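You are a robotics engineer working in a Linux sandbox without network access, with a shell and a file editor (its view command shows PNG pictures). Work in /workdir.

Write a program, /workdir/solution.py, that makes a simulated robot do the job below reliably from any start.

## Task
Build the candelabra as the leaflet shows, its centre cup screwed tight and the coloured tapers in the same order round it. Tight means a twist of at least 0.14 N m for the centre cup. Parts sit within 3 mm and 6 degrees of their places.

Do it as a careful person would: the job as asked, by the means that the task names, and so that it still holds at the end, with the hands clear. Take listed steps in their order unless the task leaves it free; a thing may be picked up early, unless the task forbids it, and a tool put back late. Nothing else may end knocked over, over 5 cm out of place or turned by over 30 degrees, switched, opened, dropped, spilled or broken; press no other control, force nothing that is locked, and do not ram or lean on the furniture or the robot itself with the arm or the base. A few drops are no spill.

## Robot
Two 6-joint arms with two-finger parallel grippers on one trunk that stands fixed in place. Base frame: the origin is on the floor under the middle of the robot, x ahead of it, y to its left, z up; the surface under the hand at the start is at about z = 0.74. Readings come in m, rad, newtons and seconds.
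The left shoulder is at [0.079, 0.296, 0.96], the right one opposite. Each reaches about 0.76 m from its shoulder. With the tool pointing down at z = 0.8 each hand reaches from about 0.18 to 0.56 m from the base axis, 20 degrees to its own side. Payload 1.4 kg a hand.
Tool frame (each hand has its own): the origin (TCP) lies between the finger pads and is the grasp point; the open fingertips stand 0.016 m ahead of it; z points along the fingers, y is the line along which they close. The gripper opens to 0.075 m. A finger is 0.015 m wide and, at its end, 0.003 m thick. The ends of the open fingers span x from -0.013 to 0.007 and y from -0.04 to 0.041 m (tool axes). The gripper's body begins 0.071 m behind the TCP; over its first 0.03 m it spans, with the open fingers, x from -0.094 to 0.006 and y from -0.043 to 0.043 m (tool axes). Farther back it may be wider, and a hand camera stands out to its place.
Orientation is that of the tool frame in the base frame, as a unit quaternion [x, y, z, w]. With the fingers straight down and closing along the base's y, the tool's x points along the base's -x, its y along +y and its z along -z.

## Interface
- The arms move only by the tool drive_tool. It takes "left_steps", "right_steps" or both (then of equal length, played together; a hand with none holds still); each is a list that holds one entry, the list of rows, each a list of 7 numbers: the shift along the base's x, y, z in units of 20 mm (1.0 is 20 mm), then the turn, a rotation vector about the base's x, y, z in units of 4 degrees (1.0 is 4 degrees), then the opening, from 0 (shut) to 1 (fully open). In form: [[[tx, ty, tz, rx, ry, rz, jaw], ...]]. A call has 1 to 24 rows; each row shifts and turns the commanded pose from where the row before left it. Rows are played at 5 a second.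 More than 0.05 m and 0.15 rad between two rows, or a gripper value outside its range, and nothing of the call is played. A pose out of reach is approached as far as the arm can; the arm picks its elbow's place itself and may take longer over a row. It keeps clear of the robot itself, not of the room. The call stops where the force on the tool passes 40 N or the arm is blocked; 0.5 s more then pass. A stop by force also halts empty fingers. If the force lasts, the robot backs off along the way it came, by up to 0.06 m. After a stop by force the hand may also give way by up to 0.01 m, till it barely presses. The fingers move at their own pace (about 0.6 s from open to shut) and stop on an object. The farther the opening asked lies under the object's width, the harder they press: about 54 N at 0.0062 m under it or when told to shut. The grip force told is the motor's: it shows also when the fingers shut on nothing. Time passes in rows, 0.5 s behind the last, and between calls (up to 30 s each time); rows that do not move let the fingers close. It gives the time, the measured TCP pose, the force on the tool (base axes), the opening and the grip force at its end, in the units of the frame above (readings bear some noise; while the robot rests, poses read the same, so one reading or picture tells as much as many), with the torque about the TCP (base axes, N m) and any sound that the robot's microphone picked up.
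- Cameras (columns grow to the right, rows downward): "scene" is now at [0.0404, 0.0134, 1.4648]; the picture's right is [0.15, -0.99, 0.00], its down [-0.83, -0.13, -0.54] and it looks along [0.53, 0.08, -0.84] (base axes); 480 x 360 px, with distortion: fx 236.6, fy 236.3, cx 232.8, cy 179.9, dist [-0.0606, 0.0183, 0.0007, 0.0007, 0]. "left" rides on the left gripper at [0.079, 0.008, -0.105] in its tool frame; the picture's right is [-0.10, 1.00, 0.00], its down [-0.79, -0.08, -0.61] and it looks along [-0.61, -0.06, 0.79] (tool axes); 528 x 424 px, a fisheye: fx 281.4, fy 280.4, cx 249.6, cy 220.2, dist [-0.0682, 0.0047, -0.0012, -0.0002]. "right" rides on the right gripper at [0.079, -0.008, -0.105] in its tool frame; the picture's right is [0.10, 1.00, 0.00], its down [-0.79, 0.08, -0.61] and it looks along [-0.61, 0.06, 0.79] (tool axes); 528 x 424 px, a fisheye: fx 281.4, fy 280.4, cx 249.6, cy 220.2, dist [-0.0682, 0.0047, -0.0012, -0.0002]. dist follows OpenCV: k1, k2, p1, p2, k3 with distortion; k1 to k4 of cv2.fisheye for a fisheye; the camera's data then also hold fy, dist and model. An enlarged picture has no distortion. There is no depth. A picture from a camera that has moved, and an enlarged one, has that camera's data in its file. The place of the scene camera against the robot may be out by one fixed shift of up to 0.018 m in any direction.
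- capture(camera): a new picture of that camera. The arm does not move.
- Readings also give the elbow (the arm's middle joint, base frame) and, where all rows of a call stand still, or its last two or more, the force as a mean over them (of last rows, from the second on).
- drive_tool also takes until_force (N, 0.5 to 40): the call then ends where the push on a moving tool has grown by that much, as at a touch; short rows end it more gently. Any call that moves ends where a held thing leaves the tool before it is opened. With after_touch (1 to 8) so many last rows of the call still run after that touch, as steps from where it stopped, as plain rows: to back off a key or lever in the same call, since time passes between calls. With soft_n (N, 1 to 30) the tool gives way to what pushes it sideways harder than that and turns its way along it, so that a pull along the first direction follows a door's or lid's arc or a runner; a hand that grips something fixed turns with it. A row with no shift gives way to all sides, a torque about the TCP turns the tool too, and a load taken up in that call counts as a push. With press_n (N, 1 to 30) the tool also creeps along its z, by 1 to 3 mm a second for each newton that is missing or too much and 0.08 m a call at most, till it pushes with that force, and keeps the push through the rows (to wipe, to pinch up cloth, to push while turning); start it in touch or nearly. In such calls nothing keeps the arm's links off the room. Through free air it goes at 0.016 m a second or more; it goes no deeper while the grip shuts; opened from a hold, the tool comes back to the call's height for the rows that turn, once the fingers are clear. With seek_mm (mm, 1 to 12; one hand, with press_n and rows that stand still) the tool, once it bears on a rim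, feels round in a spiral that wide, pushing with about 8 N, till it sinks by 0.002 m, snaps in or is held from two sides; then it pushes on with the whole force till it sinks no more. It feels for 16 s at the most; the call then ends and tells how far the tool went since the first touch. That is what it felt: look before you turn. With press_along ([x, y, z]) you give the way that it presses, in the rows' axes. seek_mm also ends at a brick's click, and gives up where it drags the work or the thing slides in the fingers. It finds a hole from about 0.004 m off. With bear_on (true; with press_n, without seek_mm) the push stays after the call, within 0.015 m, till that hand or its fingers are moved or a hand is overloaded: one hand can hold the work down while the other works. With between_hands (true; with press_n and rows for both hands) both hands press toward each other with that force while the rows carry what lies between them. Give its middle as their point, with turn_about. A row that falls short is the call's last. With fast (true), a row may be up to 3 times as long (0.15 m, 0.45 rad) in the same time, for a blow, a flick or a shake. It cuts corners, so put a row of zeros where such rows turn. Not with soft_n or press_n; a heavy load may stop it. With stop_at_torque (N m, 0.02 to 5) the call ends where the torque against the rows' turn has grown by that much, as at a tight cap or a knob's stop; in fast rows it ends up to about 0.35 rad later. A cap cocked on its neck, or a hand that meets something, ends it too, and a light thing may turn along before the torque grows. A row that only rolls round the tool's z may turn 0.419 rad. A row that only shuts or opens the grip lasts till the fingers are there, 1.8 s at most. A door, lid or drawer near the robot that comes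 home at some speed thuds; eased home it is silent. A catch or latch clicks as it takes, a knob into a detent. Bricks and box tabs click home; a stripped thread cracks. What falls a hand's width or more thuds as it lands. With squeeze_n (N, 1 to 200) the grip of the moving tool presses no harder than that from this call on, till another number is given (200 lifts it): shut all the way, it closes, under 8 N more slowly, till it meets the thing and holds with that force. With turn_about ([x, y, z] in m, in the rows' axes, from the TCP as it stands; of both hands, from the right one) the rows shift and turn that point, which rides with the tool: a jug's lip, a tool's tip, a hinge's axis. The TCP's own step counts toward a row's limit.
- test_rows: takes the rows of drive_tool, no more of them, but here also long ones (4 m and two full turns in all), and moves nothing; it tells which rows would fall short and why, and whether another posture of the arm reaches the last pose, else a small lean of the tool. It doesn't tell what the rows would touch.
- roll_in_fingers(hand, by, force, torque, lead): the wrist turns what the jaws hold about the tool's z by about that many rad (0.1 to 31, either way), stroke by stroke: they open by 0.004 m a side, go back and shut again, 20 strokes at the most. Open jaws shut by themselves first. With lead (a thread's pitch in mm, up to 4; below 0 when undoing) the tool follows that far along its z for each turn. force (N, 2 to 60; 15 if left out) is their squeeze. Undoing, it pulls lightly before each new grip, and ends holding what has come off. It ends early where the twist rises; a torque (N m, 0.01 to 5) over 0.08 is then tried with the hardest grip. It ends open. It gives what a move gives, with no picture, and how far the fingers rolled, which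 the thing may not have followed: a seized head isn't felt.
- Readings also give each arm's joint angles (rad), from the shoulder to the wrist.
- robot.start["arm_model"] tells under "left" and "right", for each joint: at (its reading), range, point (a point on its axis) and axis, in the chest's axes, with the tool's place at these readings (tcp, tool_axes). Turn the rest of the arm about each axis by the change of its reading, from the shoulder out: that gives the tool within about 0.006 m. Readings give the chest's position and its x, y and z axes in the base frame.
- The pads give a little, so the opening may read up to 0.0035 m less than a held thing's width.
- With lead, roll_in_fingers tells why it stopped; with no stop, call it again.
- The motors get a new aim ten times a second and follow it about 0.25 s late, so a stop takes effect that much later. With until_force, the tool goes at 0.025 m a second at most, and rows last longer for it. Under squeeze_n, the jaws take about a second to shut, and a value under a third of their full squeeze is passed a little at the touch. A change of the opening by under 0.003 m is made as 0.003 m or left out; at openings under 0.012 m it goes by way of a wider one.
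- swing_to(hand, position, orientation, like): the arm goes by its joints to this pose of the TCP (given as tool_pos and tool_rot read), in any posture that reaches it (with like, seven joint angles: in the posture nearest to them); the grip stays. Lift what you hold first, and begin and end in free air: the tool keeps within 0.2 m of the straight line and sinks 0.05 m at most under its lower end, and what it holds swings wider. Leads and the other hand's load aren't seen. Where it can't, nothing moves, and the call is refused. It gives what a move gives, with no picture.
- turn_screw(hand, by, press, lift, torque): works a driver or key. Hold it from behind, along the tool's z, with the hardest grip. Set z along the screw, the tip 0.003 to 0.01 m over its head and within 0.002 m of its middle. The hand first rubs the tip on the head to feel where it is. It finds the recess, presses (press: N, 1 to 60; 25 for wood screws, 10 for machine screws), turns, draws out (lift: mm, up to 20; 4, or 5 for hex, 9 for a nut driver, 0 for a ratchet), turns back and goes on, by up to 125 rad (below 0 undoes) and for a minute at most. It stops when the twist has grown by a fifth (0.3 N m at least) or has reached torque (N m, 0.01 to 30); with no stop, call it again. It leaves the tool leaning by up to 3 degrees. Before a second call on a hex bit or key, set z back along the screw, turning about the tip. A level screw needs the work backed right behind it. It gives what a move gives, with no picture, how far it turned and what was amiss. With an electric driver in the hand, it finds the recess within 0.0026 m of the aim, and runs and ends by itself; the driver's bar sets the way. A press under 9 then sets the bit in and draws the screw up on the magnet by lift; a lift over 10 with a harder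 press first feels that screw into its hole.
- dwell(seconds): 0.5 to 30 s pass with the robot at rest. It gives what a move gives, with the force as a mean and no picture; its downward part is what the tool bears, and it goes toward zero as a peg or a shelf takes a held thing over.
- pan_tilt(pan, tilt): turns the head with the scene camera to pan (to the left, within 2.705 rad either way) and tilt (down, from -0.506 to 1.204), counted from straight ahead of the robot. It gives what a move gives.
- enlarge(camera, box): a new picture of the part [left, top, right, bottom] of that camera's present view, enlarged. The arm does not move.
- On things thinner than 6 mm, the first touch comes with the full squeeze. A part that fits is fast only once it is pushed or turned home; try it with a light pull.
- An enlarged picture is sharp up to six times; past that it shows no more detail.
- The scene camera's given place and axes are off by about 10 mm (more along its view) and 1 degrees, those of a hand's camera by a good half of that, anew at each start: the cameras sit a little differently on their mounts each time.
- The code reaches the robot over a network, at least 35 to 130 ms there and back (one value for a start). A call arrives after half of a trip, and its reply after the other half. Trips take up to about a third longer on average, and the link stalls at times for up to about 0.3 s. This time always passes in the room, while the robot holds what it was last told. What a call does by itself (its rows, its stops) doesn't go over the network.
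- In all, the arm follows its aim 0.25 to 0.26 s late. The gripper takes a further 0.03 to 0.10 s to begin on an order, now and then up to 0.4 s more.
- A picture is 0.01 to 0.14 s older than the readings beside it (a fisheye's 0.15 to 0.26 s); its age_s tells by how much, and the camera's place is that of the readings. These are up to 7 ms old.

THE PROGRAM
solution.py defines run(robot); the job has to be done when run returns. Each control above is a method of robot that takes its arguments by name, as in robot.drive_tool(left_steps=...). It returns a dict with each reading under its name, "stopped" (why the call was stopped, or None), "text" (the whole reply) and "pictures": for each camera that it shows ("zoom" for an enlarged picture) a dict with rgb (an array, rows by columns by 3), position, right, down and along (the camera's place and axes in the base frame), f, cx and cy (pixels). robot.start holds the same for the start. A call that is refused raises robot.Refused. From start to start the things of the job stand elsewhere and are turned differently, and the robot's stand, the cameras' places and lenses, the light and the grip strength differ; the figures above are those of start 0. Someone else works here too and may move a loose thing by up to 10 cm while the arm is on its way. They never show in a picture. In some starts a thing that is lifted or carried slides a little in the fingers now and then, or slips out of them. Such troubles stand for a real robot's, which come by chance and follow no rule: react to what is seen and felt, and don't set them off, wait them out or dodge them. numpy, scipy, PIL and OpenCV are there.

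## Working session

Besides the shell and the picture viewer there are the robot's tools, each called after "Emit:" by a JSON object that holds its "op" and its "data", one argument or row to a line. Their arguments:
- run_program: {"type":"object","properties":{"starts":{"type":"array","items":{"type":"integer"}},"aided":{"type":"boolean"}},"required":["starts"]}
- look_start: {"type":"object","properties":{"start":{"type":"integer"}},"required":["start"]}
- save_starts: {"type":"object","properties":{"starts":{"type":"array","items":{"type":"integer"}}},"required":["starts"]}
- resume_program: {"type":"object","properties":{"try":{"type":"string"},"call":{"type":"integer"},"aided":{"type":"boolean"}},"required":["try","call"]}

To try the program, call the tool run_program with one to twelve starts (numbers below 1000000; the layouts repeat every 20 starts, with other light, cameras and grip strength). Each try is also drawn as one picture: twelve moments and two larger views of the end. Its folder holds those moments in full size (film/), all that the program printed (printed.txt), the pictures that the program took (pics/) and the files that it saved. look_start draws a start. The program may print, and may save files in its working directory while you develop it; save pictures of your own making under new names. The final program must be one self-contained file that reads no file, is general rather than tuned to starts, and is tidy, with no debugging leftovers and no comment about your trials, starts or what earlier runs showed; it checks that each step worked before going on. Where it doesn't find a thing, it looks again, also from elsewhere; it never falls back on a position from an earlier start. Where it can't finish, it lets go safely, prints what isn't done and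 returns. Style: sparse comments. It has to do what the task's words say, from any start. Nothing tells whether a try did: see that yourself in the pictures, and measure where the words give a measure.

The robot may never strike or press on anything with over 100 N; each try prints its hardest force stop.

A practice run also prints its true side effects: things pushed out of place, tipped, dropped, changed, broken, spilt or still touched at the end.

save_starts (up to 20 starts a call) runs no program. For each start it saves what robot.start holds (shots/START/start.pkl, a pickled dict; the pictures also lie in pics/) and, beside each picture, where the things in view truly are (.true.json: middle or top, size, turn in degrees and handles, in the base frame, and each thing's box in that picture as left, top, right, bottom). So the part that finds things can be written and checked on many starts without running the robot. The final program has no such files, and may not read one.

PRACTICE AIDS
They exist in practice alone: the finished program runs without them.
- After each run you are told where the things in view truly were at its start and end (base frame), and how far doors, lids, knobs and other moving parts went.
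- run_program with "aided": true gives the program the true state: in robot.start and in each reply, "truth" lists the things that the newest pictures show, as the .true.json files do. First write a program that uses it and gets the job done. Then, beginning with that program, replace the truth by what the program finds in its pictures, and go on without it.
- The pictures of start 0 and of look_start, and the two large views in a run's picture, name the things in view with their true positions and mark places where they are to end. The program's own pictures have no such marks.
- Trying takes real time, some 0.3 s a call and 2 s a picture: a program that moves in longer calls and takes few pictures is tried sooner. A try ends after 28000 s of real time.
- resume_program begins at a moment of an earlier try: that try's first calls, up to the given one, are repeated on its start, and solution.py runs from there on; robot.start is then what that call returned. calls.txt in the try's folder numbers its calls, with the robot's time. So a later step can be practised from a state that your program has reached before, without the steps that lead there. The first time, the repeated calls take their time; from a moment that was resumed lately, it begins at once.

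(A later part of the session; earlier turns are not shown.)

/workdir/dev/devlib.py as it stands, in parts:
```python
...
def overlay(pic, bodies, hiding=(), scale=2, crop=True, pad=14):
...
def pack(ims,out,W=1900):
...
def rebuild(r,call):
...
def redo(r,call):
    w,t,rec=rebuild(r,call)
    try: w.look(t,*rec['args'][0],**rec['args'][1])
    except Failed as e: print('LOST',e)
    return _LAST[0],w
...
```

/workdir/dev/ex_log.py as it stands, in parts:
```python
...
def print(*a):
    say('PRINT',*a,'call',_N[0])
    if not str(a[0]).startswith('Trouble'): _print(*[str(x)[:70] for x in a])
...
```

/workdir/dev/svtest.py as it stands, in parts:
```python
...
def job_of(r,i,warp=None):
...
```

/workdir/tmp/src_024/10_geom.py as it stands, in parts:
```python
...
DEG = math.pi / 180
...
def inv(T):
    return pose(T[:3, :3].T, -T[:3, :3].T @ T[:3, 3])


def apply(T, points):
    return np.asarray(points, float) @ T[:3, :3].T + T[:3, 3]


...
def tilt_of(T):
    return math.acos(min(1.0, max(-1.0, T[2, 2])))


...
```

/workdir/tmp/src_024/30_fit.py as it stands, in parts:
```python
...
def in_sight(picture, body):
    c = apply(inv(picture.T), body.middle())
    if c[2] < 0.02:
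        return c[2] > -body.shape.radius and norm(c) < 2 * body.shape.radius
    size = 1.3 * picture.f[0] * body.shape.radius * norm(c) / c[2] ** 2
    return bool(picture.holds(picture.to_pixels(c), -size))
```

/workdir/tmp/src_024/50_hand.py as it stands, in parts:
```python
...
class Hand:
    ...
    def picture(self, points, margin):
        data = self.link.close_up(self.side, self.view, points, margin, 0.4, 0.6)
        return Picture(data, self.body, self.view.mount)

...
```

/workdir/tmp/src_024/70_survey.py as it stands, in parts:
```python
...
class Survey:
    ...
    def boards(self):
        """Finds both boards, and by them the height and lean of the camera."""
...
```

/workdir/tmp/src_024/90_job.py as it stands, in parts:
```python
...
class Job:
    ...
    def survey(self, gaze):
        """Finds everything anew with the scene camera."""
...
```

```bash
cd /workdir && cat src/50_hand*
```

```text
# ---------------------------------------------------------------- arms

class Chain:
    """The six moving joints of an arm; all methods take one posture or a stack of them."""

    REST = np.array([0, 0, 90, 90, 90, 0]) * DEG

    def __init__(self, model, chest):
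        self.moving = [i for i, (low, high) in enumerate(model["range"]) if high > low]
        self.low, self.high = np.array(model["range"])[self.moving].T
        self.zero = np.array(model["at"])[self.moving]
        self.points = apply(chest, np.array(model["point"])[self.moving])
        self.axes = unit(np.array(model["axis"])[self.moving]) @ chest[:3, :3].T
        self.tool = chest @ pose(Rotation.from_matrix(np.array(model["tool_axes"]).T).as_matrix(), model["tcp"])
        self.tool, self.points, self.axes = self.links(self.REST)
        self.zero = self.REST
        self.base = self.points[0] * (1, 1, 0)
        self.wrist = np.r_[self.points[5, :2], self.points[4, 2]]

    def links(self, q):
        """The tool's pose, and a point and the axis of each joint."""
        angles = (np.asarray(q) - self.zero)[..., None, None]
        T, points, axes = np.broadcast_to(np.eye(4), angles.shape[:-3] + (4, 4)), [], []
        for i, (point, axis) in enumerate(zip(self.points, self.axes)):
            points.append(T[..., :3, :3] @ point + T[..., :3, 3])
            axes.append(T[..., :3, :3] @ axis)
            twist = np.zeros((4, 4))
            twist[:3] = np.c_[skew(axis), np.cross(point, axis)]
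            angle = angles[..., i, :, :]
            T = T @ (np.eye(4) + np.sin(angle) * twist + (1 - np.cos(angle)) * (twist @ twist))
        return T @ self.tool, np.stack(points, -2), np.stack(axes, -2)

    def place(self, q):
        return self.links(q)[0]

    def jacobian(self, q):
        T, points, axes = self.links(q)
        return np.c_[np.cross(axes, T[:3, 3] - points), axes].T

    def solve(self, T):
        """The joint angles for a pose, and how much room they leave (negative: out of reach)."""
        T = T @ inv(self.tool)
        wrist = T[..., :3, :3] @ self.wrist + T[..., :3, 3] - self.base
        swing = np.arctan2(wrist[..., 1], wrist[..., 0])
        cos, sin = np.cos(swing)[..., None], np.sin(swing)[..., None]
        out, across = cos * T[..., 0, :3] + sin * T[..., 1, :3], cos * T[..., 1, :3] - sin * T[..., 0, :3]
        pitch = np.arctan2(out[..., 2], T[..., 2, 2])
        lean, roll = -np.arcsin(np.clip(across[..., 2], -1, 1)), np.arctan2(across[..., 0], across[..., 1])
        shoulder, elbow, knuckle, centre = (np.vstack([self.points[1:4], self.wrist]) - self.base) @ (1, 0, 1j)
        span = np.hypot(wrist[..., 0], wrist[..., 1]) + 1j * wrist[..., 2] - shoulder
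        span = span - (centre - knuckle) * np.exp(-1j * pitch)
        upper, fore = elbow - shoulder, knuckle - elbow
        cosine = (abs(span) ** 2 - abs(upper) ** 2 - abs(fore) ** 2) / (2 * abs(upper) * abs(fore))
        bend = np.arccos(np.clip(cosine, -1, 1))
        second = np.angle(fore / upper) + bend
        first = -np.angle(span / (upper + fore * np.exp(-1j * second)))
        q = self.REST + np.stack([swing * self.axes[0, 2], first, second, wrap(pitch - first - second),
                                  lean * self.axes[4, 0], roll * self.axes[5, 2]], -1)
        room = np.minimum(q - self.low, self.high - q).min(-1)
        return q, np.minimum(np.minimum(room, (0.93 - cosine) * 1.5), 1.25 - abs(lean))

    def loads(self, q):
        """The torque that the arm's own weight puts on each joint."""
        T, points, axes = self.links(q)
        masses = [(1.3, 1, (points[..., 1, :] + points[..., 2, :]) / 2),
                  (1.0, 2, (points[..., 2, :] + points[..., 3, :]) / 2), (0.4, 3, points[..., 4, :]),
                  (0.9, 5, T[..., :3, :3] @ (-0.035, 0, -0.12) + T[..., :3, 3])]
        torque = 0
        for mass, last, centre in masses:
            moment = np.cross(centre[..., None, :] - points, -9.81 * mass * UP)
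            torque = torque + (moment * axes).sum(-1) * (np.arange(6) <= last)
        return torque


class Link:
    """The calls to the robot, and its newest readings."""

    def __init__(self, robot):
        self.robot, self.readings = robot, dict(robot.start)
        self.gains = {camera: colour_gain(data["rgb"]) for camera, data in robot.start["pictures"].items()}

    def call(self, name, **arguments):
        try:
            reply = getattr(self.robot, name)(**arguments)
        except self.robot.Refused as refusal:
            raise Failed(f"{name} was refused: {refusal}") from None
        self.readings.update(reply)
        return reply

    def enlarge(self, camera, box):
        data = self.call("enlarge", camera=camera, box=[int(round(v)) for v in box])["pictures"]["zoom"]
        return {**data, "rgb": np.clip(data["rgb"] * self.gains[camera], 0, 255).astype(np.uint8)}

    def close_up(self, camera, view, points, margin, least, most):
        """An enlarged picture's data that shows the points, or at least the first; view is the whole picture."""
        pixels = view.project(points)
        whole = np.array([view.width, view.height], float)
        low, high = np.clip(pixels.min(0) - margin, 0, whole), np.clip(pixels.max(0) + margin, 0, whole)
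        size = whole * np.clip(((high - low) / whole).max(), least, most)
        corner = np.clip((low + high - size) / 2, pixels[0] - 0.8 * size, pixels[0] - 0.2 * size)
        corner = np.clip(corner, 0, whole - size)
        return self.enlarge(camera, np.r_[corner, corner + size])


class Hand:
    """One arm and its gripper. Poses are where the hand truly is, as far as pictures have told."""

    # The error's terms: joint offsets, give per unit of load, a shift of the base, a passing remainder.
    USUAL = np.zeros(21)
    DOUBT = np.r_[np.full(6, 0.02), 0, 0.004, 0.006, 0.03, 0.03, 0.03, np.full(3, 8 * MM), spread(2, 0.5)]
    PLAY = np.array([3.3, 10, 8, 6, 6.5, 6]) * 1e-3
    JOINT_SETS = np.array(list(itertools.product((0, 1), repeat=6)))

    def __init__(self, link, side):
        self.link, self.side = link, side
        start = link.readings
        chest = pose(Rotation.from_matrix(np.array(start["chest axes"]).T).as_matrix(), start["chest position"])
        self.chain = Chain(start["arm_model"][side], chest)
        self.error, self.doubt = self.USUAL.copy(), np.diag(self.DOUBT ** 2)
        self.play, self.lag = self.PLAY.copy(), np.zeros(6)
        self.body, self.held, self.jaw = Body(side, None, np.eye(4)), None, 1.0
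        self.q = self.joints()
        self.update()
        data = start["pictures"][side]
        self.view = Picture(data, self.body, inv(self.chain.place(self.q)) @ Picture.stated_pose(data))

    def reading(self, name):
        return self.link.readings[f"{self.side}_{name}"]

    @property
    def T(self):
        return self.body.T

    @property
    def width(self):
        return self.reading("gripper_width")

    def joints(self):
        """The joint readings, made finer by those of the tool's pose."""
        q = np.array(self.reading("joint angles"))[self.chain.moving]
        read = pose(Rotation.from_quat(self.reading("tool_rot")).as_matrix(), self.reading("tool_pos"))
        weight = np.repeat([5e3, 1e3], 3)
        A = np.vstack([self.chain.jacobian(q) * weight[:, None], 1.6e3 * np.eye(6)])
        return q + np.linalg.lstsq(A, np.r_[between(self.chain.place(q), read) * weight, np.zeros(6)], rcond=None)[0]

    def bent_by(self, q):
        return self.error[:6] + self.error[6:12] * self.chain.loads(q)

    def place(self, q):
        T = self.chain.place(q + self.bent_by(q))
        T[..., :3, :3] = rot(self.error[18:]) @ T[..., :3, :3]
        T[..., :3, 3] += self.error[12:15] + self.error[15:18]
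        return T

    def solve(self, T):
        T = np.array(T)
        T[..., :3, :3] = rot(-self.error[18:]) @ T[..., :3, :3]
        T[..., :3, 3] -= self.error[12:15] + self.error[15:18]
        true, _ = self.chain.solve(T)
        q = true - self.bent_by(true - self.bent_by(true))
        return q, np.minimum(self.chain.solve(T)[1], self.chain.solve(self.chain.place(q))[1])

    def slopes(self):
        J = self.chain.jacobian(self.q + self.bent_by(self.q))
        return np.c_[J, J * self.chain.loads(self.q), np.eye(6, 3), np.eye(6)]

    def tie(self):
        H = np.kron(np.eye(2), self.T[:3, :3].T) @ self.slopes()
        return Tie(self.body, H @ self.doubt @ H.T + np.diag(spread(0.3, 0.1) ** 2))

    def learn(self, covariance):
        """Takes up the pose that a fit has given the hand's body."""
        seen, H = self.T.copy(), self.slopes()
        expected = H @ self.doubt @ H.T
        gain = self.doubt @ H.T @ np.linalg.inv(expected)
        for _ in range(3):
            self.error += gain @ between(self.place(self.q), seen)
        self.doubt += gain @ (covariance - expected) @ gain.T
        if self.held:
            self.held.seat = inv(seen) @ self.held.T
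        self.update()

    def update(self):
        q = self.joints()
        kept = np.r_[np.ones(15), np.full(6, math.exp(-0.01 - norm(q - self.q) / 0.8))]
        self.q, self.error = q, self.error * kept
        self.doubt = self.doubt * np.outer(kept, kept) + np.diag((1 - kept ** 2) * self.DOUBT ** 2)
        self.body.T, self.body.shape = self.place(q), gripper_shape(round(self.width / MM * 2) / 2)
        if self.held:
            self.held.T = self.T @ self.held.seat

    def picture(self, points, margin):
        data = self.link.close_up(self.side, self.view, points, margin, 0.4, 0.6)
        return Picture(data, self.body, self.view.mount)

    def calibrate(self):
        """Finds how the camera sits on the hand, by a picture of the open fingers."""
        picture = self.picture(self.body.point(np.vstack([finger_sections(75, s)[:4, 0] for s in (-1, 1)])), 45)
        camera = picture.carrier = Body("camera", None, self.T.copy())
        fit = Fit([picture], [self.body], [Tie(camera, spread(5, 0.45))])
        results = []
        for camera.T in [backed(self.T, by * MM) for by in (-8, 0, 8)]:
            fit.seek(picture, [self.body], 60).refine((4, 3, 2, 1.2, 1))
            results.append((fit.match, picture.T))
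        match, T = max(results, key=lambda result: result[0])
        if match > 0.62:
            self.view.mount = inv(self.T) @ T
        return match > 0.62

    def send(self, aims, still=0, **options):
        """Commands the motors through a list of postures, one row each, or two where one would be too long."""
        before, postures = self.q, [self.q + self.lag]
        for aim in list(aims) + [aims[-1]] * still:
            step = between(*self.chain.place([postures[-1], aim]))
            postures += [(postures[-1] + aim) / 2, aim] if norm(step[:3]) > 0.049 or norm(step[3:]) > 0.148 else [aim]
        poses = self.chain.place(postures)
        scale = np.repeat([20 * MM, 4 * DEG], 3)
        rows = [[float(v) for v in between(a, b) / scale] + [self.jaw] for a, b in zip(poses, poses[1:])]
        for i in range(0, len(rows), 24):
            reply = self.link.call("drive_tool", **{f"{self.side}_steps": [rows[i:i + 24]]}, **options)
            self.update()
            self.lag = postures[min(i + 24, len(rows))] - self.q
            if reply["stopped"] or "out of reach" in reply["text"] and abs(self.lag).max() > 0.05:
                self.lag = np.zeros(6)
                if not reply["stopped"]:
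                    self.ease_off()
                raise Stopped(f"the {self.side} arm was stopped: {reply['stopped'] or 'out of reach'}")
        return self.q - before

    def ease_off(self):
        """Takes back a command that has run far ahead of the arm."""
        position = np.array(self.reading("tool_pos")) + 6 * MM * UP
        self.link.call("swing_to", hand=self.side, position=position.tolist(), orientation=list(self.reading("tool_rot")),
                       like=list(self.reading("joint angles")))
        self.update()

    def follow(self, path, step=0.035, free=True, still=0, **options):
        """Moves through the postures, commanding each joint ahead by what its friction takes."""
        path = np.vstack([self.q, path])
        fine = np.vstack([np.linspace(a, b, 12, endpoint=False) for a, b in zip(path, path[1:])] + [path[-1]])
        poses = self.chain.place(fine)
        moves = np.array([between(a, b) for a, b in zip(poses, poses[1:])]).reshape(-1, 2, 3)
        rows = np.r_[0, np.cumsum((np.linalg.norm(moves, axis=2) / (step, min(4 * step, 0.115))).max(1))]
        at = np.linspace(0, rows[-1], max(1, math.ceil(rows[-1])) + 1)
        postures = np.array([np.interp(at, rows, joint) for joint in fine.T]).T
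        lag, anchor, aims = self.lag, self.q, []
        for q in postures[1:]:
            moving = abs(q - anchor) > 1e-3
            lag, anchor = np.where(moving, np.sign(q - anchor) * self.play, lag), np.where(moving, q, anchor)
            aims.append(q + lag)
        turning = lag * self.lag < -0.8 * self.play ** 2
        moved = self.send(aims, still, **options)
        if free:
            beyond = np.clip(np.sign(lag) * self.lag - self.play, -8e-3, 8e-3) * turning * (norm(moved) < 0.1)
            self.play = np.clip(self.play + 0.12 * beyond, 0.4 * self.PLAY, 2 * self.PLAY)
            slid = (np.sign(lag) * moved > 8e-4) | (abs(postures - self.q).max(0) > 0.03)
            self.lag = np.where(slid, np.sign(lag) * self.play, np.clip(self.lag, 5e-4 - self.play, self.play - 5e-4))

    def through(self, poses, step=0.015, free=True, **options):
        q, room = self.solve(poses)
        if room.min() < -0.04:
            raise Failed(f"the {self.side} hand can't reach there")
        self.follow(np.clip(q, self.chain.low + 0.015, self.chain.high - 0.015), step, free, 1, **options)

    def line(self, goal, step=0.015, free=True):
        """Moves the hand straight to a pose."""
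        way = between(self.T, goal)
        count = int(max(norm(way[:3]) / 0.015, norm(way[3:]) / 0.1)) + 1
        self.through([nudged(self.T, way * share) for share in np.linspace(0, 1, count + 1)[1:]], step, free)

    def misfit(self, goal, point):
        return np.r_[apply(goal, point) - self.body.point(point), between(self.T, goal)[3:]]

    def nudge(self, goal, point, slack, free=True):
        """A short move toward a pose, by the joints that promise to land best: one that turns back lands worse."""
        J = self.chain.jacobian(self.q + self.bent_by(self.q))
        J[:3] -= skew(self.T[:3, :3] @ point) @ J[3:]
        A, wanted = J / slack[:, None] * self.JOINT_SETS[:, None], self.misfit(goal, point) / slack
        worth = np.linalg.norm(A, axis=1)
        normal = A.transpose(0, 2, 1) @ A + np.eye(6) * (0.002 * worth[:, None] ** 2 + 1)
        steps = np.linalg.solve(normal, (wanted @ A)[..., None])[..., 0]
        scatter = np.where(np.sign(steps) * self.lag > 0.6 * self.play, 8e-4, 0.35 * self.play) + 0.04 * abs(steps)
        cost = (((A @ steps[..., None])[..., 0] - wanted) ** 2 + (scatter * worth) ** 2).sum(1)
        step = steps[1 + cost[1:].argmin()]
        self.follow([self.q + np.where(abs(step) > 4e-4, np.sign(step) * np.maximum(abs(step), 1.1e-3), 0)], 0.005, free, 1)

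    def settle(self, goal, point, slack, tries=6):
        """Moves to a pose, and corrects till a point that rides on the hand is in place within the slack."""
        if norm(self.misfit(goal, point)[:3]) > 7 * MM:
            self.line(goal, 0.01)
        for done in range(tries):
            misfit = self.misfit(goal, point)
            if np.linalg.norm((misfit / slack).reshape(2, 3), axis=1).max() < 1:
                break
            if done and norm(misfit[:3]) > 9 * MM:
                raise Failed(f"something is in the way of the {self.side} hand")
            self.nudge(goal, point, slack)

    def relax(self):
        """Takes back whatever the motors are commanded beyond where they are."""
        self.send([self.q + np.clip(self.lag, -0.3 * self.play, 0.3 * self.play)])

    def open_to(self, width, squeeze=None):
        self.jaw = float(np.clip(width / 0.075, 0, 1))
        options = {"squeeze_n": squeeze} if squeeze else {}
        self.send([self.q + self.lag], **options)
        if width:
            self.lag = np.clip(self.lag, -self.play, self.play)
```

```bash
cd /workdir && cat > tmp/t1.py <<'EOF'
exec(open('/workdir/dev/state.py').read())
r=sys.argv[1]; ims=[]
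for c in map(int,sys.argv[2].split(',')):
    w,t,rec=rebuild(r,c)
    fit,w=redo(r,c)
    pics=[w.hand.picture()]+([w.room.picture()] if rec.get('above') else [])
    bodies=w.room.parts+[w.hand.body]
    for p in pics:
        ims.append(overlay(p,[b for b in w.room.parts if in_sight(p,b)],[w.hand.body],1,False))
pack(ims,'tmp/a.png',1900)
EOF
python3 tmp/t1.py 024_start67 41,46,49
```

```text
(no output)
```

View /workdir/tmp/a.png

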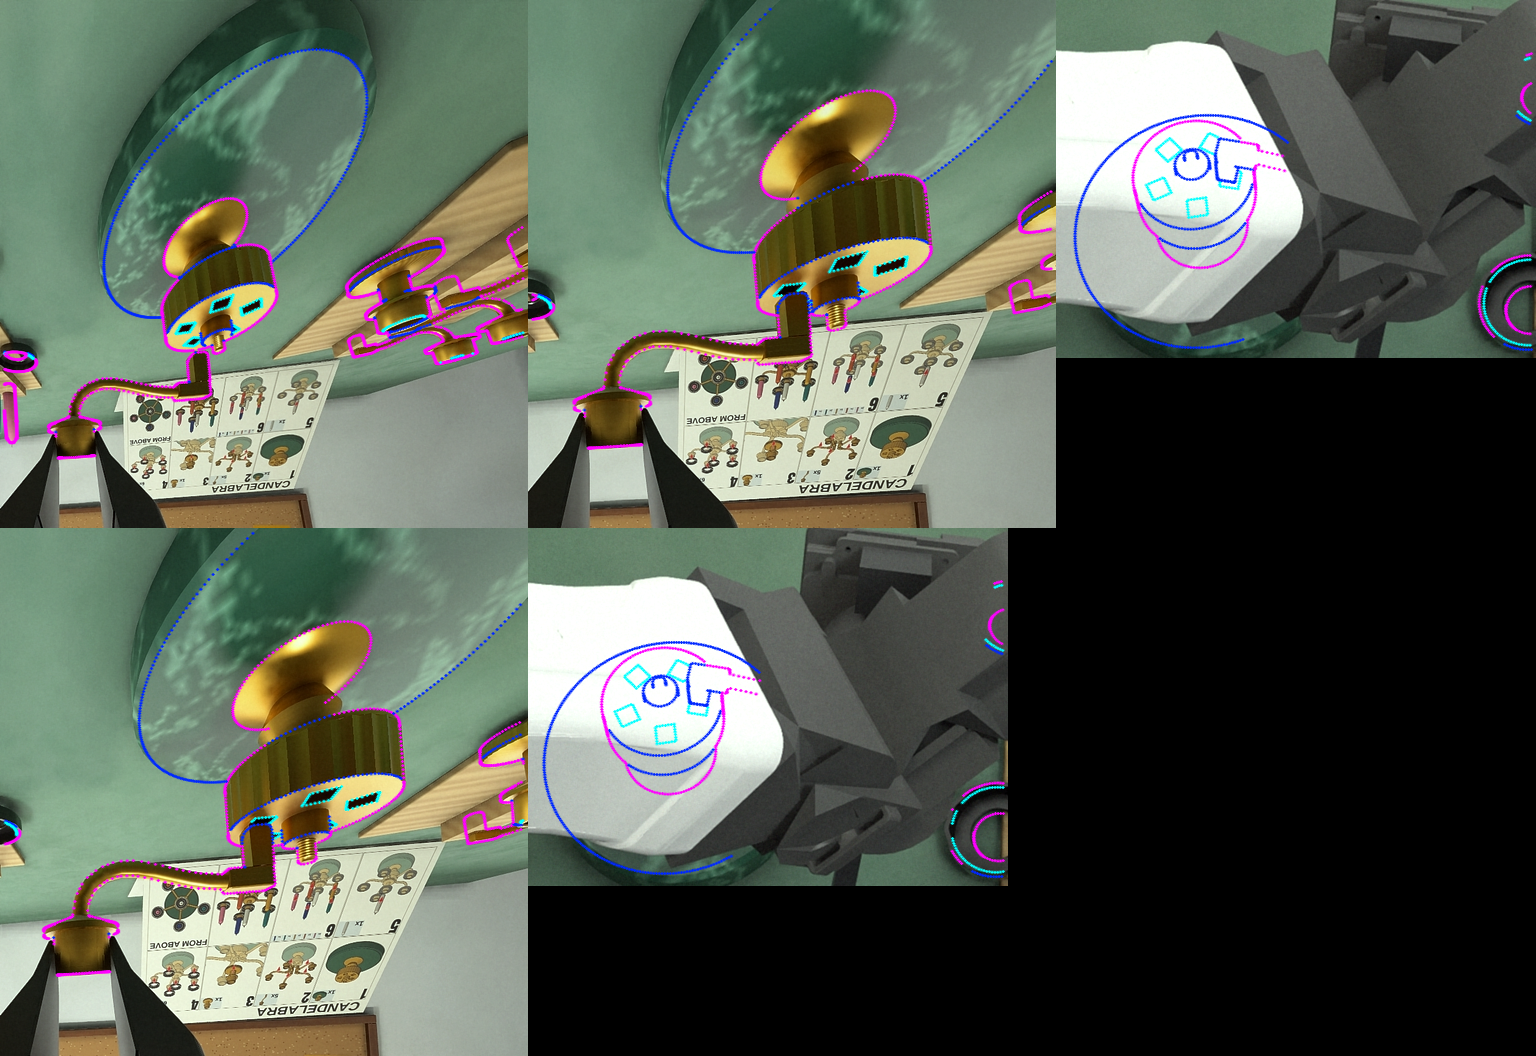

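```bash
cd /workdir && cat > tmp/t2.py <<'EOF'
exec(open('/workdir/dev/state.py').read())
ims=[]
for r,c in (('024_start67',544),('024_start67',555),('024_start67',591),('024_start62',705),('024_start62',718)):
    fit,w=redo(r,c)
    p=w.hand.picture()
    ims.append(overlay(p,[b for b in w.room.parts if in_sight(p,b)],[w.hand.body],1,False))
for r,i in (('024_start67',3),('024_start67',6)):
    job,pic,s,_=job_of(r,i); job.survey(())
    d=[b for b in job.room.parts if b.name=='dish' and not b.on]
    for b in d:
        tr=job.room.boards[1]; print(r,i,b.p,tilt_of(b.T)/DEG,b.match,apply(inv(tr.T),b.p),tr.shape.half)
        ims.append(overlay(pic,[b],job.room.parts,3,True,20))
pack(ims,'tmp/a.png',1600)
EOF
python3 tmp/t2.py; cat src/40_parts*
```

```text
LOST the dish is not where it was expected
LOST the dish is not where it was expected
LOST the dish is not where it was expected
LOST the dish is not where it was expected
LOST the dish is not where it was expected
024_start67 3 [ 0.5578 -0.3392  0.7481] 0.3694678305138382 0.5266713389774844 [ 0.1035 -0.1207  0.0081] [0.1425 0.1238]
024_start67 6 [ 0.5556 -0.3388  0.7481] 0.311843493490789 0.524037196123111 [ 0.1017 -0.1215  0.0081] [0.1425 0.1238]
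# ---------------------------------------------------------------- the parts (sizes in mm)

WAX = {"white": (210, 215, 195), "blue": (50, 70, 143), "pink": (203, 121, 141),
       "orange": (208, 98, 24), "yellow": (211, 156, 16), "teal": (39, 127, 120)}
HUB_TOP, SOCKET_OUT, SOCKET_HALF, STUD_TOP = 87.6, 20.0, 5.0, 108.1
TENON, BLOCK_TOP, ARM_LENGTH = 20.0, 9.7, 88.5
ARM_CUP_TOP, CENTRE_CUP_TOP, CUP_WALL, CUP_DEPTH = 45.1, 60.0, 19.4, 18.0
CUP_SEAT, THREAD, PITCH = 100.6, 5.0, 1.25
DISH_HEIGHT, DISH_RADIUS, TAPER_RADIUS = 12.2, 27.6, 10.25


def with_cup(shape, lower, top, x=0.0):
    """Adds a flanged candle cup on top of the lower profile."""
    flange, count = top - CUP_WALL, len(lower)
    profile = [(17.9, flange - 3.7), (18.4, flange - 3.3), (18.4, flange), (13.8, flange), (13.7, top - 0.8),
               (12.9, top), (11.3, top), (10.8, top - 0.5), (10.8, top - CUP_DEPTH), (0, top - CUP_DEPTH)]
    shape.turned(lower + profile, x * MM, plain=[count + i for i in (3, 6, 7, 8)])
    shape.circle(10.8 * MM, (top - 0.4) * MM, HOLE, x * MM)
    return shape.rod((x, 0, flange), (x, 0, top), 14).rod((x, 0, flange - 6), (x, 0, flange), 18.4)


def arm_shape():
    shape = Shape(brass_tint)
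    levels = ((4.65, 0), (4.65, 2.5 - TENON), (3.65, -TENON))
    shape.block(np.array([(a * w, b * w, z) for a in (-1, 1) for b in (-1, 1) for w, z in levels]) * MM)
    shape.box((-4.3, -4.68, 0), (16, 4.68, BLOCK_TOP))
    bends = [(14, 5.45), (22, 4.3), (30, 3.3), (39, 0.9), (49, -2.4), (59, -5.3), (68, -5.8), (76, -3.4),
             (82.7, 1.2), (86.7, 8), (89, 18)]
    tube = np.array([(x, 0, z) for x, z in bends])
    shape.bent(tube * MM, 3.53 * MM)
    for a, b in ((0, 2), (2, 6), (6, 8), (8, 10)):
        shape.rod(tube[a], tube[b], 4.3)
    shape.slab((-4.7, -4.7, 0), (16, 4.7, BLOCK_TOP)).slab((-4.7, -4.7, -TENON), (4.7, 4.7, 0))
    return with_cup(shape, [(0, 17), (5, 17)], ARM_CUP_TOP, ARM_LENGTH).done()


def centre_cup_shape():
    shape = Shape(brass_tint).rod((0, 0, 0), (0, 0, 11), 26).rod((0, 0, 11), (0, 0, 35), 8.5)
    return with_cup(shape.circle(26 * MM, 8.25 * MM, CREASE), [(0, 0), (26, 0), (26, 8.2), (8.3, 14), (8.3, 32)], CENTRE_CUP_TOP).done()


def foot_shape():
    shape = Shape(brass_tint)
    shape.turned([(26, 24.4), (25, 24.9), (10, 34.4), (10, 40), (14, 50), (14, 63.7), (32.1, 63.7),
                  (32.1, HUB_TOP), (9, HUB_TOP), (9, 98.1), (3.4, 98.1), (3.4, STUD_TOP - 0.7), (2.7, STUD_TOP),
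                  (0, STUD_TOP)], creases=(7, 9), plain=(1, 2, 3, 4, 5, 8, 10))
    square = np.array([(1, 1, 0), (-1, 1, 0), (-1, -1, 0), (1, -1, 0)]) * SOCKET_HALF * MM
    for k in range(5):
        shape.path(apply(socket_pose(k), square), HOLE, True)
    shape.circle(72 * MM, 24.5 * MM, FAINT)
    for low, high, radius in ((0, 25, 75), (25, 64, 20), (64, HUB_TOP, 32.3), (HUB_TOP, 98, 9), (98, STUD_TOP, 3.5)):
        shape.rod((0, 0, low), (0, 0, high), radius)
    return shape.done()


def socket_pose(k):
    return pose(rot(k * 72 * DEG * UP)) @ pose(None, np.array([SOCKET_OUT, 0, HUB_TOP]) * MM)


def dish_shape(*rims):
    """Its wall mirrors what is near, so only the hole and the rims that lie uppermost give edges."""
    shape = Shape(black_tint)
    shape.turned([(14.4, 0), (26.3, 0), (DISH_RADIUS, DISH_HEIGHT), (25, DISH_HEIGHT), (24.3, 1.4), (14.4, 1.4), (14.4, 0)],
                 plain=(1, 2, 3, 4, 6))
    for radius, height, kind in rims:
        shape.circle(radius * MM, height * MM, kind)
    return shape.rod((0, 0, 0), (0, 0, DISH_HEIGHT), DISH_RADIUS).done()


def taper_shape(colour):
    shape = Shape(wax_tint(colour), matt=True)
    shape.turned([(0, 0), (9.3, 0), (TAPER_RADIUS, 1.5), (10.2, 68), (9.05, 99.5), (3.2, 107.6), (0, 107.6)])
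    return shape.rod((0, 0, 0), (0, 0, 104), TAPER_RADIUS).rod((0, 0, 104), (0, 0, 118), 3).done()


def board_shape(half, low, high):
    """A board with a block on it that holds parts."""
    shape = Shape(wood_tint, 3 * MM).box((-half[0], -half[1], 0), (*half, 8)).box(low, high, CREASE)
    shape.half = np.array(half) * MM
    return shape.slab(low, high).done()


# Sections of a finger: z, the two x, the inner face, the outer face at each x.
FINGER = np.array([(16, 4.6, -5.6, 0.2, 2.9, 0.8), (4, 6.8, -14.5, -0.2, 3.3, 3.4), (-10, 6.2, -26.5, 0.2, 6.8, 5.5),
                   (-25, 6.6, -37.9, 0.7, 10.8, 11), (-42, 6.4, -51.1, 1.2, 19, 19.5),
                   (-58, 7, -88, 3.4, 22.5, 24), (-71, 5.5, -92.3, 3.4, 23.4, 23)])


def finger_sections(width, side):
    return np.array([[(x, side * (width / 2 + y), z) for x, y in ((x0, inner), (x0, out0), (x1, out1), (x1, inner))]
                     for z, x0, x1, inner, out0, out1 in FINGER]) * MM


@functools.lru_cache(None)
def gripper_shape(width):
    shape = Shape(black_tint, 2 * MM)
    for side in (-1, 1):
        sections = finger_sections(width, side)
        shape.path(sections[0], OUTLINE, True)
        for a, b in zip(sections, sections[1:]):
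            shape.block(np.vstack([a, b]), None)
            for k in range(4):
                shape.path([a[k], b[k]], OUTLINE)
    shape.box((-94, -43, -101), (6, 43, -63), None)
    shape.turned([(0, -101), (32, -101), (32, -290), (0, -290)], -44 * MM, plain=range(4))
    return shape.slab((-94, -62, -101), (6, 62, 16)).slab((-130, -45, -290), (92, 45, -90)).done()


def box_skin(low, high, spacing):
    return skin([np.array(list(itertools.product(*zip(low, high)))) * MM], spacing * MM)


@functools.lru_cache(None)
def gripper_skin(width):
    """Groups of points that stand for the gripper when it keeps clear of things."""
    groups = []
    for side in (-1, 1):
        sections = finger_sections(width, side)
        pieces = [np.vstack(pair) for pair in zip(sections, sections[1:])]
        groups += [np.vstack([sections[0], skin(pieces[:3], 7 * MM)]), skin(pieces[3:], 15 * MM)]
    return groups + [box_skin((-94, -45, -101), (6, 45, -71), 18), box_skin((-80, -34, -200), (-10, 34, -101), 25),
                     box_skin((-12, -16, -125), (66, 16, -105), 18), box_skin((62, -25, -125), (97, 25, -88), 16)]


WRIST = [box_skin((-135, -31, -200), (-70, 31, -135), 22), box_skin((-115, -45, -290), (-10, 45, -200), 30)]
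ARM, CENTRE_CUP, FOOT = arm_shape(), centre_cup_shape(), foot_shape()
DISH = dish_shape((DISH_RADIUS, DISH_HEIGHT, CREASE), (25, DISH_HEIGHT, HOLE))
UPTURNED = dish_shape((26.3, 0, CREASE))
TAPERS = {name: taper_shape(colour) for name, colour in WAX.items()}
# Each sort of loose part: its name, how it may look, and how many there are.
SORTS = [("arm", ARM, 5), ("centre cup", CENTRE_CUP, 1), ("dish", DISH, 6), ("dish", UPTURNED, 6)]
SORTS += [(name, shape, 1) for name, shape in TAPERS.items()]
RACK = board_shape((132.4, 108.2), (-124.5, -35.5, 8), (124.5, -5.7, 29.7))
TRAY = board_shape((142.5, 123.8), (34.4, -94.4, 8), (134.2, 94.4, 23.3))
```

View /workdir/tmp/a.png

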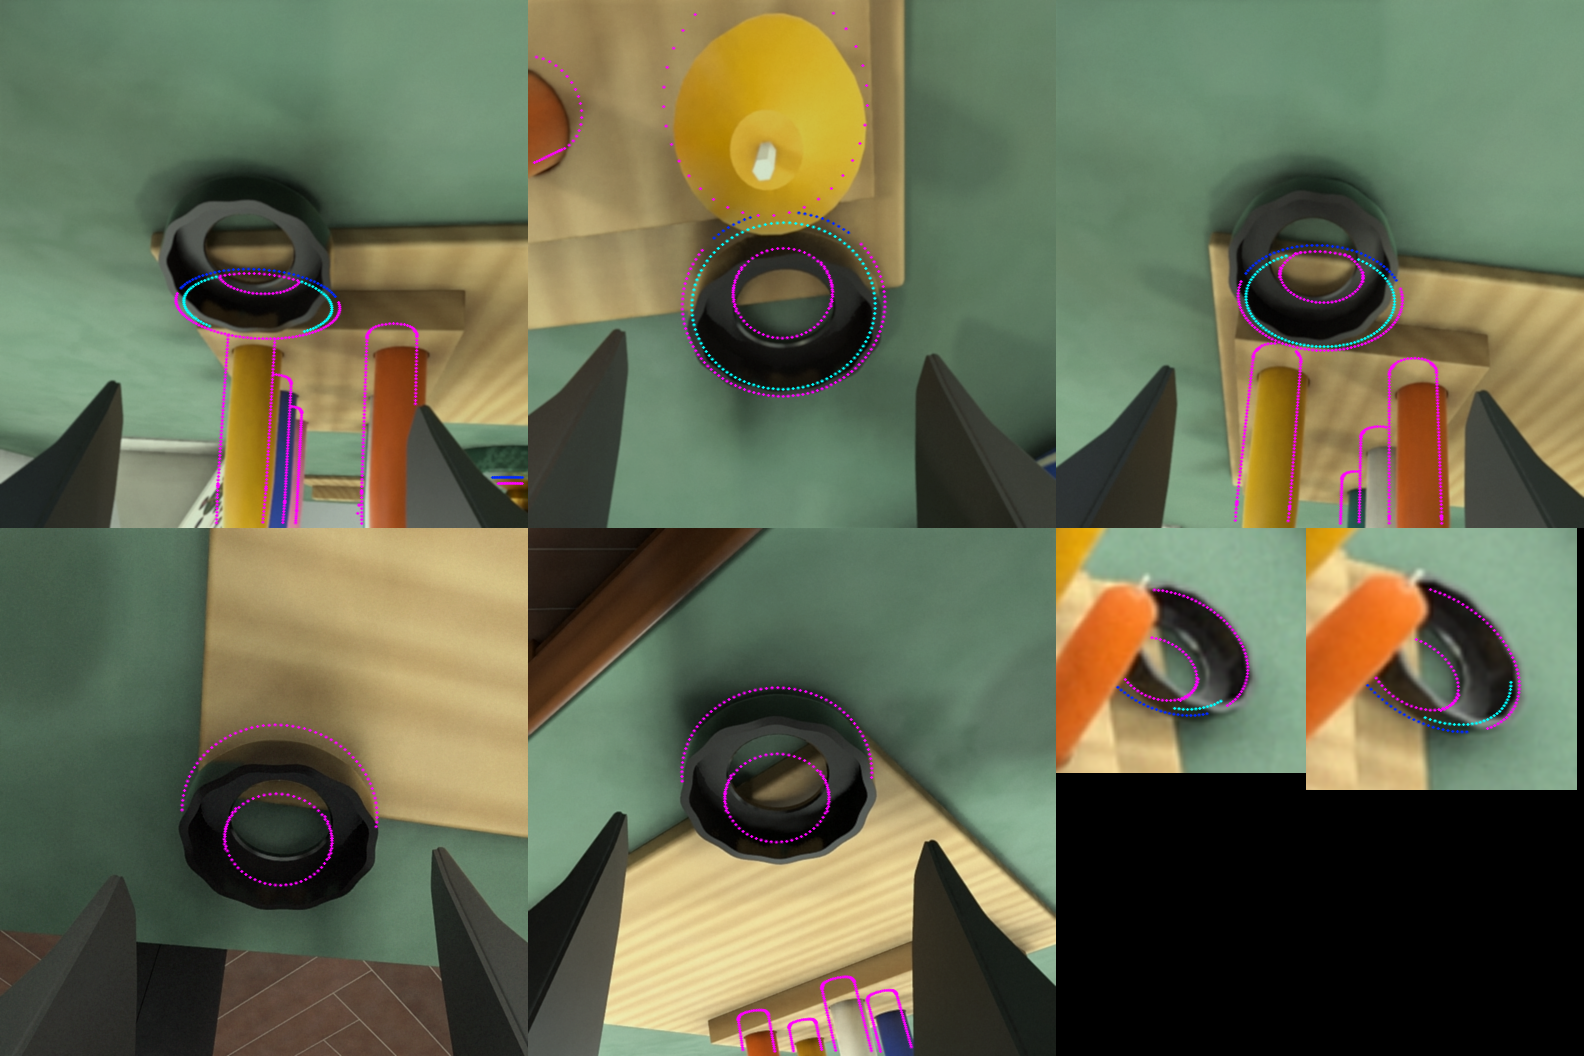

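```bash
cd /workdir && cat src/80_plan*; grep -n "LOST\|PRINT\|SURVEY\|next_move\|>> " runs/024_start62/log.txt | sed -n '/#705/,+14p' | cut -c1-200
```

```text
# ---------------------------------------------------------------- choosing holds and ways

PAD = np.array([-0.5, 0, 10]) * MM
SPINS = np.array([pose(rot(a * DEG * UP)) for a in range(0, 360, 15)])


class Kind:
    """How a sort of part is held and put in; holds are hand poses round the z of a frame on it, by lean and spin."""

    def __init__(self, shape, frame, heights, leans, width, opening, squeeze, entry=0.0, tip=0.0, rest=0.0):
        self.axis, self.tip, self.rest = frame[:3, 2], tip * MM * UP, rest * MM
        self.width, self.opening, self.squeeze, self.entry = width * MM, opening * MM, squeeze, entry * MM
        self.round, self.skin = shape is not ARM, skin(shape.pieces, 9 * MM)
        self.fingers = gripper_skin(opening)
        turns = [(z, tool_axes(0, lean * DEG)) for z in heights for lean in leans]
        rows = np.array([pose(R, z * MM * UP - R @ PAD) for z, R in turns])
        self.holds = frame @ SPINS @ rows[:, None]
        self.merit = np.ones(self.holds.shape[:2]) * (0.8 + 0.2 * np.cos(np.arccos(-rows[:, 2:3, 2]) - 0.4) ** 2)

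    def fits(self, width):
        return -5 * MM < width - self.width < 2.5 * MM


def raised(z, x=0.0, pitch=0.0):
    return pose(rot(pitch * DEG * EY), np.array([x, 0, z]) * MM)


ARM_KIND = Kind(ARM, raised(ARM_CUP_TOP, ARM_LENGTH), [-9.2], range(-40, 101, 10), 27.5, 46, 200, TENON, -TENON)
# Held across, an arm swivels between the pads when it is pressed in.
ARM_KIND.merit *= 0.55 + 0.45 * abs(ARM_KIND.holds[..., 0, 1])
CUP_KIND = Kind(CENTRE_CUP, raised(CENTRE_CUP_TOP), [-9.2], range(-45, 106, 15), 27.5, 48, 200, 10, rest=THREAD)
DISH_KIND = Kind(DISH, raised(0), [10.5], range(-30, 61, 15), 55, 73, 25, CUP_WALL)
TAPER_KIND = Kind(TAPERS["white"], raised(0), [55, 75], range(-30, 106, 15), 20, 42, 25, CUP_DEPTH)
FOOT_KIND = Kind(FOOT, raised(0), [76], range(0, 61, 15), 64.2, 75, 200)
KINDS = {"arm": ARM_KIND, "centre cup": CUP_KIND, "dish": DISH_KIND, "foot": FOOT_KIND, **dict.fromkeys(WAX, TAPER_KIND)}
# Holds that only serve to lay a part down better: an arm by its flange or its rod, a dish from its underside.
MAKESHIFTS = {ARM: [Kind(ARM, raised(ARM_CUP_TOP - CUP_WALL, ARM_LENGTH), [-1.8], range(0, 131, 10), 36.8, 54, 200),
                    Kind(ARM, raised(-0.8, 44, 106.5), [0, 13], range(60, 121, 10), 7, 20, 200)],
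              UPTURNED: [Kind(UPTURNED, raised(DISH_HEIGHT, 0, 180), [9], leans, 55, 73, 25) for leans in ([45], [-15, 0, 15, 30])]}


class Place:
    """Where a part belongs, on the part of another place."""

    def __init__(self, name, base=None, seat=None):
        self.name, self.base, self.seat, self.part = name, base, seat, None

    @property
    def on(self):
        return self.base.part

    @property
    def T(self):
        return self.on.T @ self.seat


class Planner:
    """Rates holds by reach and by clearance, from 0 (not possible) to 1, and finds ways between them."""

    STANDOFF, RISE, HOVER = 70 * MM, 35 * MM, 25 * MM

    def __init__(self, room, hands):
        self.room, self.hands, self.random, self.spoilt = room, hands, np.random.default_rng(0), []

    @contextlib.contextmanager
    def attempt(self, T):
        """Hand poses in which a step has failed are avoided later."""
        self.spoilt.append(T)
        yield
        self.spoilt.pop()

    def obstacles(self, *but):
        room = self.room
        return [b for b in room.parts + room.boards + room.fixtures + [room.trunk] if b not in but]

    def gaps(self, hand, postures, groups, but, most):
        """Gaps to things and to the ground, also for the wrist's motors, which don't turn with the last two joints."""
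        wrists, bodies = hand.place(np.where(np.arange(6) < 4, postures, Chain.REST)), self.obstacles(but)
        return np.minimum(self.room.gaps(hand.place(postures), groups, bodies, most), self.room.gaps(wrists, WRIST, bodies, most))

    def ease(self, hand, kind, stages, part):
        P, stages = stages[0], np.stack(stages, -3)
        postures, room = hand.solve(stages)
        score = np.clip((room.min(-1) - 0.03) / 0.3, 0, 1) ** 0.5
        for T in self.spoilt:
            alike = (P[..., :3, :3] * T[:3, :3]).sum((-1, -2)) > 1 + 2 * math.cos(20 * DEG)
            score[alike & (np.linalg.norm(P[..., :3, 3] - T[:3, 3], axis=-1) < 20 * MM)] *= 0.3
        good = score > 0
        if good.any():
            things, ground = self.gaps(hand, postures[good], kind.fingers, part, 16 * MM)
            gap = np.minimum(things, 4 * ground + 2 * MM).reshape(-1, stages.shape[-3]).min(1)
            score[good] *= np.clip((gap - 2.5 * MM) / (13.5 * MM), 0, 1) ** 0.7
        return score

    def to_take(self, hand, part, kind=None):
        kind = kind or KINDS[part.name]
        P = part.T @ kind.holds
        stages = [P, backed(P, self.STANDOFF / 2), backed(P, self.STANDOFF), shifted(P, self.RISE * UP)]
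        return self.ease(hand, kind, stages, part)

    def to_put(self, hand, part, T, holds, kind=None):
        kind = kind or KINDS[part.name]
        P = T @ holds
        stages = [P, shifted(P, (kind.entry + self.HOVER) * UP), backed(P, self.STANDOFF / 2), backed(P, self.STANDOFF * 0.8)]
        return self.ease(hand, kind, stages, part)

    def in_view(self, hand, kind, holds):
        """How well the camera of a hand sees the leading end of what it holds, for each hold."""
        around = np.array([(0, 0, 0), (0, 0, -8), (0, 0, 20), (-12, 0, 0), (-25, 0, 0), (0, 15, 0), (0, -15, 0)]) * MM
        ends = kind.tip + around * (not kind.round)
        points = (np.linalg.inv(holds) @ np.c_[ends, np.ones(len(ends))].T)[..., :3, :].swapaxes(-1, -2)
        pixels = hand.view.to_pixels(apply(inv(hand.view.mount), points))
        rays = (points - hand.view.mount[:3, 3]).reshape(-1, 3)
        hidden = gripper_shape(round(kind.width / MM)).depth(hand.view.mount[:3, 3], unit(rays)) < np.linalg.norm(rays, axis=1)
        clear = ~hidden.reshape(pixels.shape[:-1]) * (0.5 * hand.view.holds(pixels, 25) + 0.5 * hand.view.holds(pixels, 60))
        steep = unit((holds @ hand.view.mount)[..., :3, 3] - kind.tip)[..., 2]
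        return clear[..., 0] * clear.mean(-1) ** 3 * np.clip((steep - 0.05) / 0.35, 0.3 if kind.round else 0.05, 1)

    def moves(self, hand, parts, places):
        """For each part and place: the best score and its hold."""
        kind = KINDS[parts[0].name]
        merit = kind.merit * self.in_view(hand, kind, kind.holds)
        takes = [self.to_take(hand, part) for part in parts]
        puts = [self.to_put(hand, parts[0], place.T, kind.holds) * merit for place in places]
        scores, holds = np.zeros((len(parts), len(places))), {}
        for (i, take), (j, put) in itertools.product(enumerate(takes), enumerate(puts)):
            if places[j].name == parts[i].name:
                both = take * (put.max(1, keepdims=True) if kind.round else put)
                best = np.unravel_index(both.argmax(), both.shape)
                scores[i, j], holds[i, j] = both[best], kind.holds[best]
        return scores, holds

    def free_poses(self, hand, part):
        """Random poses in which a part could be let go near a hand, over level ground and clear of other things."""
        rests = [(R, 0) for R in attitudes(part.shape, (-90, -60, 60, 90))]
        if part.shape is UPTURNED:
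            # Held on edge and tipped a little farther, it falls over onto its underside.
            rests = 3 * rests + [(rot(77 * DEG * EY) @ spin[:3, :3], 19 * MM) for spin in SPINS]
        for _ in range(1200):
            R, fall = rests[self.random.integers(len(rests))]
            R = rot(self.random.uniform(0, 2 * math.pi) * UP) @ R
            spot = hand.chain.base + self.random.uniform(0.24, 0.54) * heading(self.random.uniform(-1.1, 1.1))
            T = pose(R, spot - R @ part.shape.middle)
            points = apply(T, part.shape.hull)
            ground = np.r_[self.room.ground(points, 8 * MM), self.room.ground(points, -8 * MM)]
            T = shifted(T, (ground.max() + fall - points[:, 2].min()) * UP)
            if np.ptp(ground) < MM and self.room.inside(spot) > part.shape.radius + 0.02 + 3 * fall:
                if self.room.gaps(T, [KINDS[part.name].skin], self.obstacles(part), 0.05)[0][0] > 15 * MM + fall:
                    yield T

    def new_rest(self, hand, part, kind, holds, merits, places):
        """Where to lay a part down so that it can be taken better: the score, the hold and the pose."""
        rated = [(merits * self.to_put(hand, part, T, holds, kind), T) for T in self.free_poses(hand, part)]
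        options = [(scores.max(), holds[scores.argmax()], T) for scores, T in rated if scores.max() > 0.1]
        # Near the robot's midline the other hand reaches it too.
        options = options[:30] + sorted(options[30:], key=lambda option: abs(option[2][1, 3]))[:20]
        if options and places:
            laid = [Body(part.name, part.shape, T) for _, _, T in options]
            before, part.T = part.T, shifted(part.T, UP)
            onward = np.max([self.moves(other, laid, places)[0] for other in self.hands], (0, 2))
            part.T = before
            options = [(score * (after + 0.01), hold, T) for (score, hold, T), after in zip(options, onward)]
        return max(options, key=lambda option: option[0], default=(0, None, None))

    def stroke(self, hand, cup):
        """The longest clockwise turn that a hand can give the cup: its angle and its first hold."""
        P = cup.T @ CUP_KIND.holds[3:6]
        good = self.ease(hand, CUP_KIND, [P, backed(P, 22 * MM)], cup) > 0.3
        runs = np.cumprod([np.roll(good, i, 1) for i in range(len(SPINS) - 4)], 0).sum(0)
        best = np.unravel_index((runs * np.array([[1], [0.9], [0.8]])).argmax(), runs.shape)
        return (runs[best] - 1) * 2 * math.pi / len(SPINS), CUP_KIND.holds[3:6][best]

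    def lookout(self, hand, point):
        """A pose from which a hand's camera looks down on a point, past its fingers; None if there is none."""
        mount = hand.view.mount
        turns = np.array([tool_axes(yaw, lean) for yaw, lean in self.random.uniform((-3.1, -0.7), (3.1, 0.5), (150, 2))])
        rays = turns @ unit(mount[:3, 2] - 0.4 * mount[:3, 1])
        poses = np.array([pose(R, point - 0.33 * ray - R @ mount[:3, 3]) for R, ray in zip(turns, rays)])
        q, room = hand.solve(poses)
        scores = -rays[:, 2] * (room > 0.1) * (self.clearance(hand, q)[0] > 30 * MM)
        return poses[scores.argmax()] if scores.max() > 0.5 else None

    def clearance(self, hand, postures):
        groups = gripper_skin(round(max(hand.width / MM, 75 * hand.jaw)))
        if hand.held:
            groups = groups + [apply(hand.held.seat, KINDS[hand.held.name].skin)]
        return self.gaps(hand, postures, groups, hand.held, 35 * MM).min(0), hand.place(postures)[:, :3, 3]

    def detour(self, hand, ends):
        """A random posture somewhere above the way between two postures."""
        T = hand.place(ends[0] + np.clip(self.random.uniform(-0.6, 1.6), 0, 1) * (ends[1] - ends[0]))
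        up, pull = self.random.uniform((0, -0.03), (0.2, 0.14))
        q = hand.solve(shifted(T, up * UP + pull * unit((hand.chain.base - T[:3, 3]) * (1, 1, 0))))[0]
        q += self.random.integers(2) * up * self.random.normal(0, (0.3, 0.6, 0.6, 2, 1.5, 1))
        q = np.clip(q, hand.chain.low + 0.1, hand.chain.high - 0.1)
        return q if hand.chain.solve(hand.chain.place(q))[1] > 0.05 else self.detour(hand, ends)

    def route(self, hand, goal):
        """Postures that lead a hand to a pose, keeping well clear of things except near both ends."""
        last, room = hand.solve(goal)
        if room < -0.02:
            raise Failed(f"the {hand.side} hand can't reach there")
        ends = np.array([hand.q, last])
        end_gaps, end_points = self.clearance(hand, ends)

        def free_share(a, b):
            count = int(abs(b - a).max() / 0.025) + 1
            for first in range(0, count, 12):
                steps = np.arange(first, min(first + 12, count))
                gaps, points = self.clearance(hand, a + (b - a) * (steps[:, None] + 1) / count)
                away = np.linalg.norm(points[:, None] - end_points, axis=2)
                blocked = gaps < np.minimum((end_gaps - 2 * MM + 0.25 * care * away).min(1), (12 + 20 * care) * MM)
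                if blocked.any():
                    return steps[blocked][0] / count
            return 1

        def grow(tree, q):
            path = min(tree, key=lambda path: norm((path[-1] - q) * (1, 1, 1, 0.7, 0.7, 0.3)))
            share = free_share(path[-1], q)
            if share:
                tree.append(path + [q if share == 1 else path[-1] + 0.7 * share * (q - path[-1])])
            return share == 1

        trees = [[ends[0]]], [[ends[1]]]
        for i, care in enumerate(np.linspace(1, 0.3, 300) ** 2):
            if i:
                grow(trees[i % 2], self.detour(hand, ends))
            if grow(trees[1 - i % 2], trees[i % 2][-1][-1]):
                path = trees[0][-1] + trees[1][-1][-2::-1]
                path = np.vstack([np.linspace(a, b, 2, endpoint=False) for a, b in zip(path, path[1:])] + [last])
                kept = [0]
                while kept[-1] < len(path) - 1:
                    beyond = range(len(path) - 1, kept[-1] + 1, -1)
                    kept.append(next((k for k in beyond if free_share(path[kept[-1]], path[k]) == 1), kept[-1] + 1))
                return path[kept[1:]]
        raise Failed(f"no way was found for the {hand.side} hand")
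886:LOOK #705 LOST dish moved [0.0 0.0 0.0] [0.0 0.0 0.0] di0.36/185 bo0.77/39 ar0.00/0 di0.00/0 ar0.00/0 0.5s
887:PRINT Trouble: the dish is not where it was expected. call 705
892:SURVEY call 714 found 19 members 11 foot [0.403 0.075 0.740] 38  5s ['yellow', 'orange', 'pink', 'blue', 'teal']
893:   next_move none
894:>> take dish   call 714
899:LOOK #718 LOST dish moved [0.0 0.0 0.0] [0.0 0.0 0.0] di0.36/186 bo0.64/260 ar0.00/0 di0.00/0 ar0.00/0 0.7s
900:PRINT Trouble: the dish is not where it was expected. call 718
904:SURVEY call 726 found 19 members 11 foot [0.403 0.075 0.740] 38  4s ['yellow', 'orange', 'pink', 'blue', 'teal']
905:   next_move none
906:>> take dish   call 726
917:>> lay_down  call 735
930:SURVEY call 751 found 19 members 11 foot [0.402 0.076 0.740] 38  4s ['yellow', 'orange', 'pink', 'blue', 'teal']
931:   next_move left dish at [0.362 0.603 0.740] tilt 0 lean 15 -> [0.487 0.143 0.852]
932:>> take dish  call 751
942:>> mount dish call 759
```

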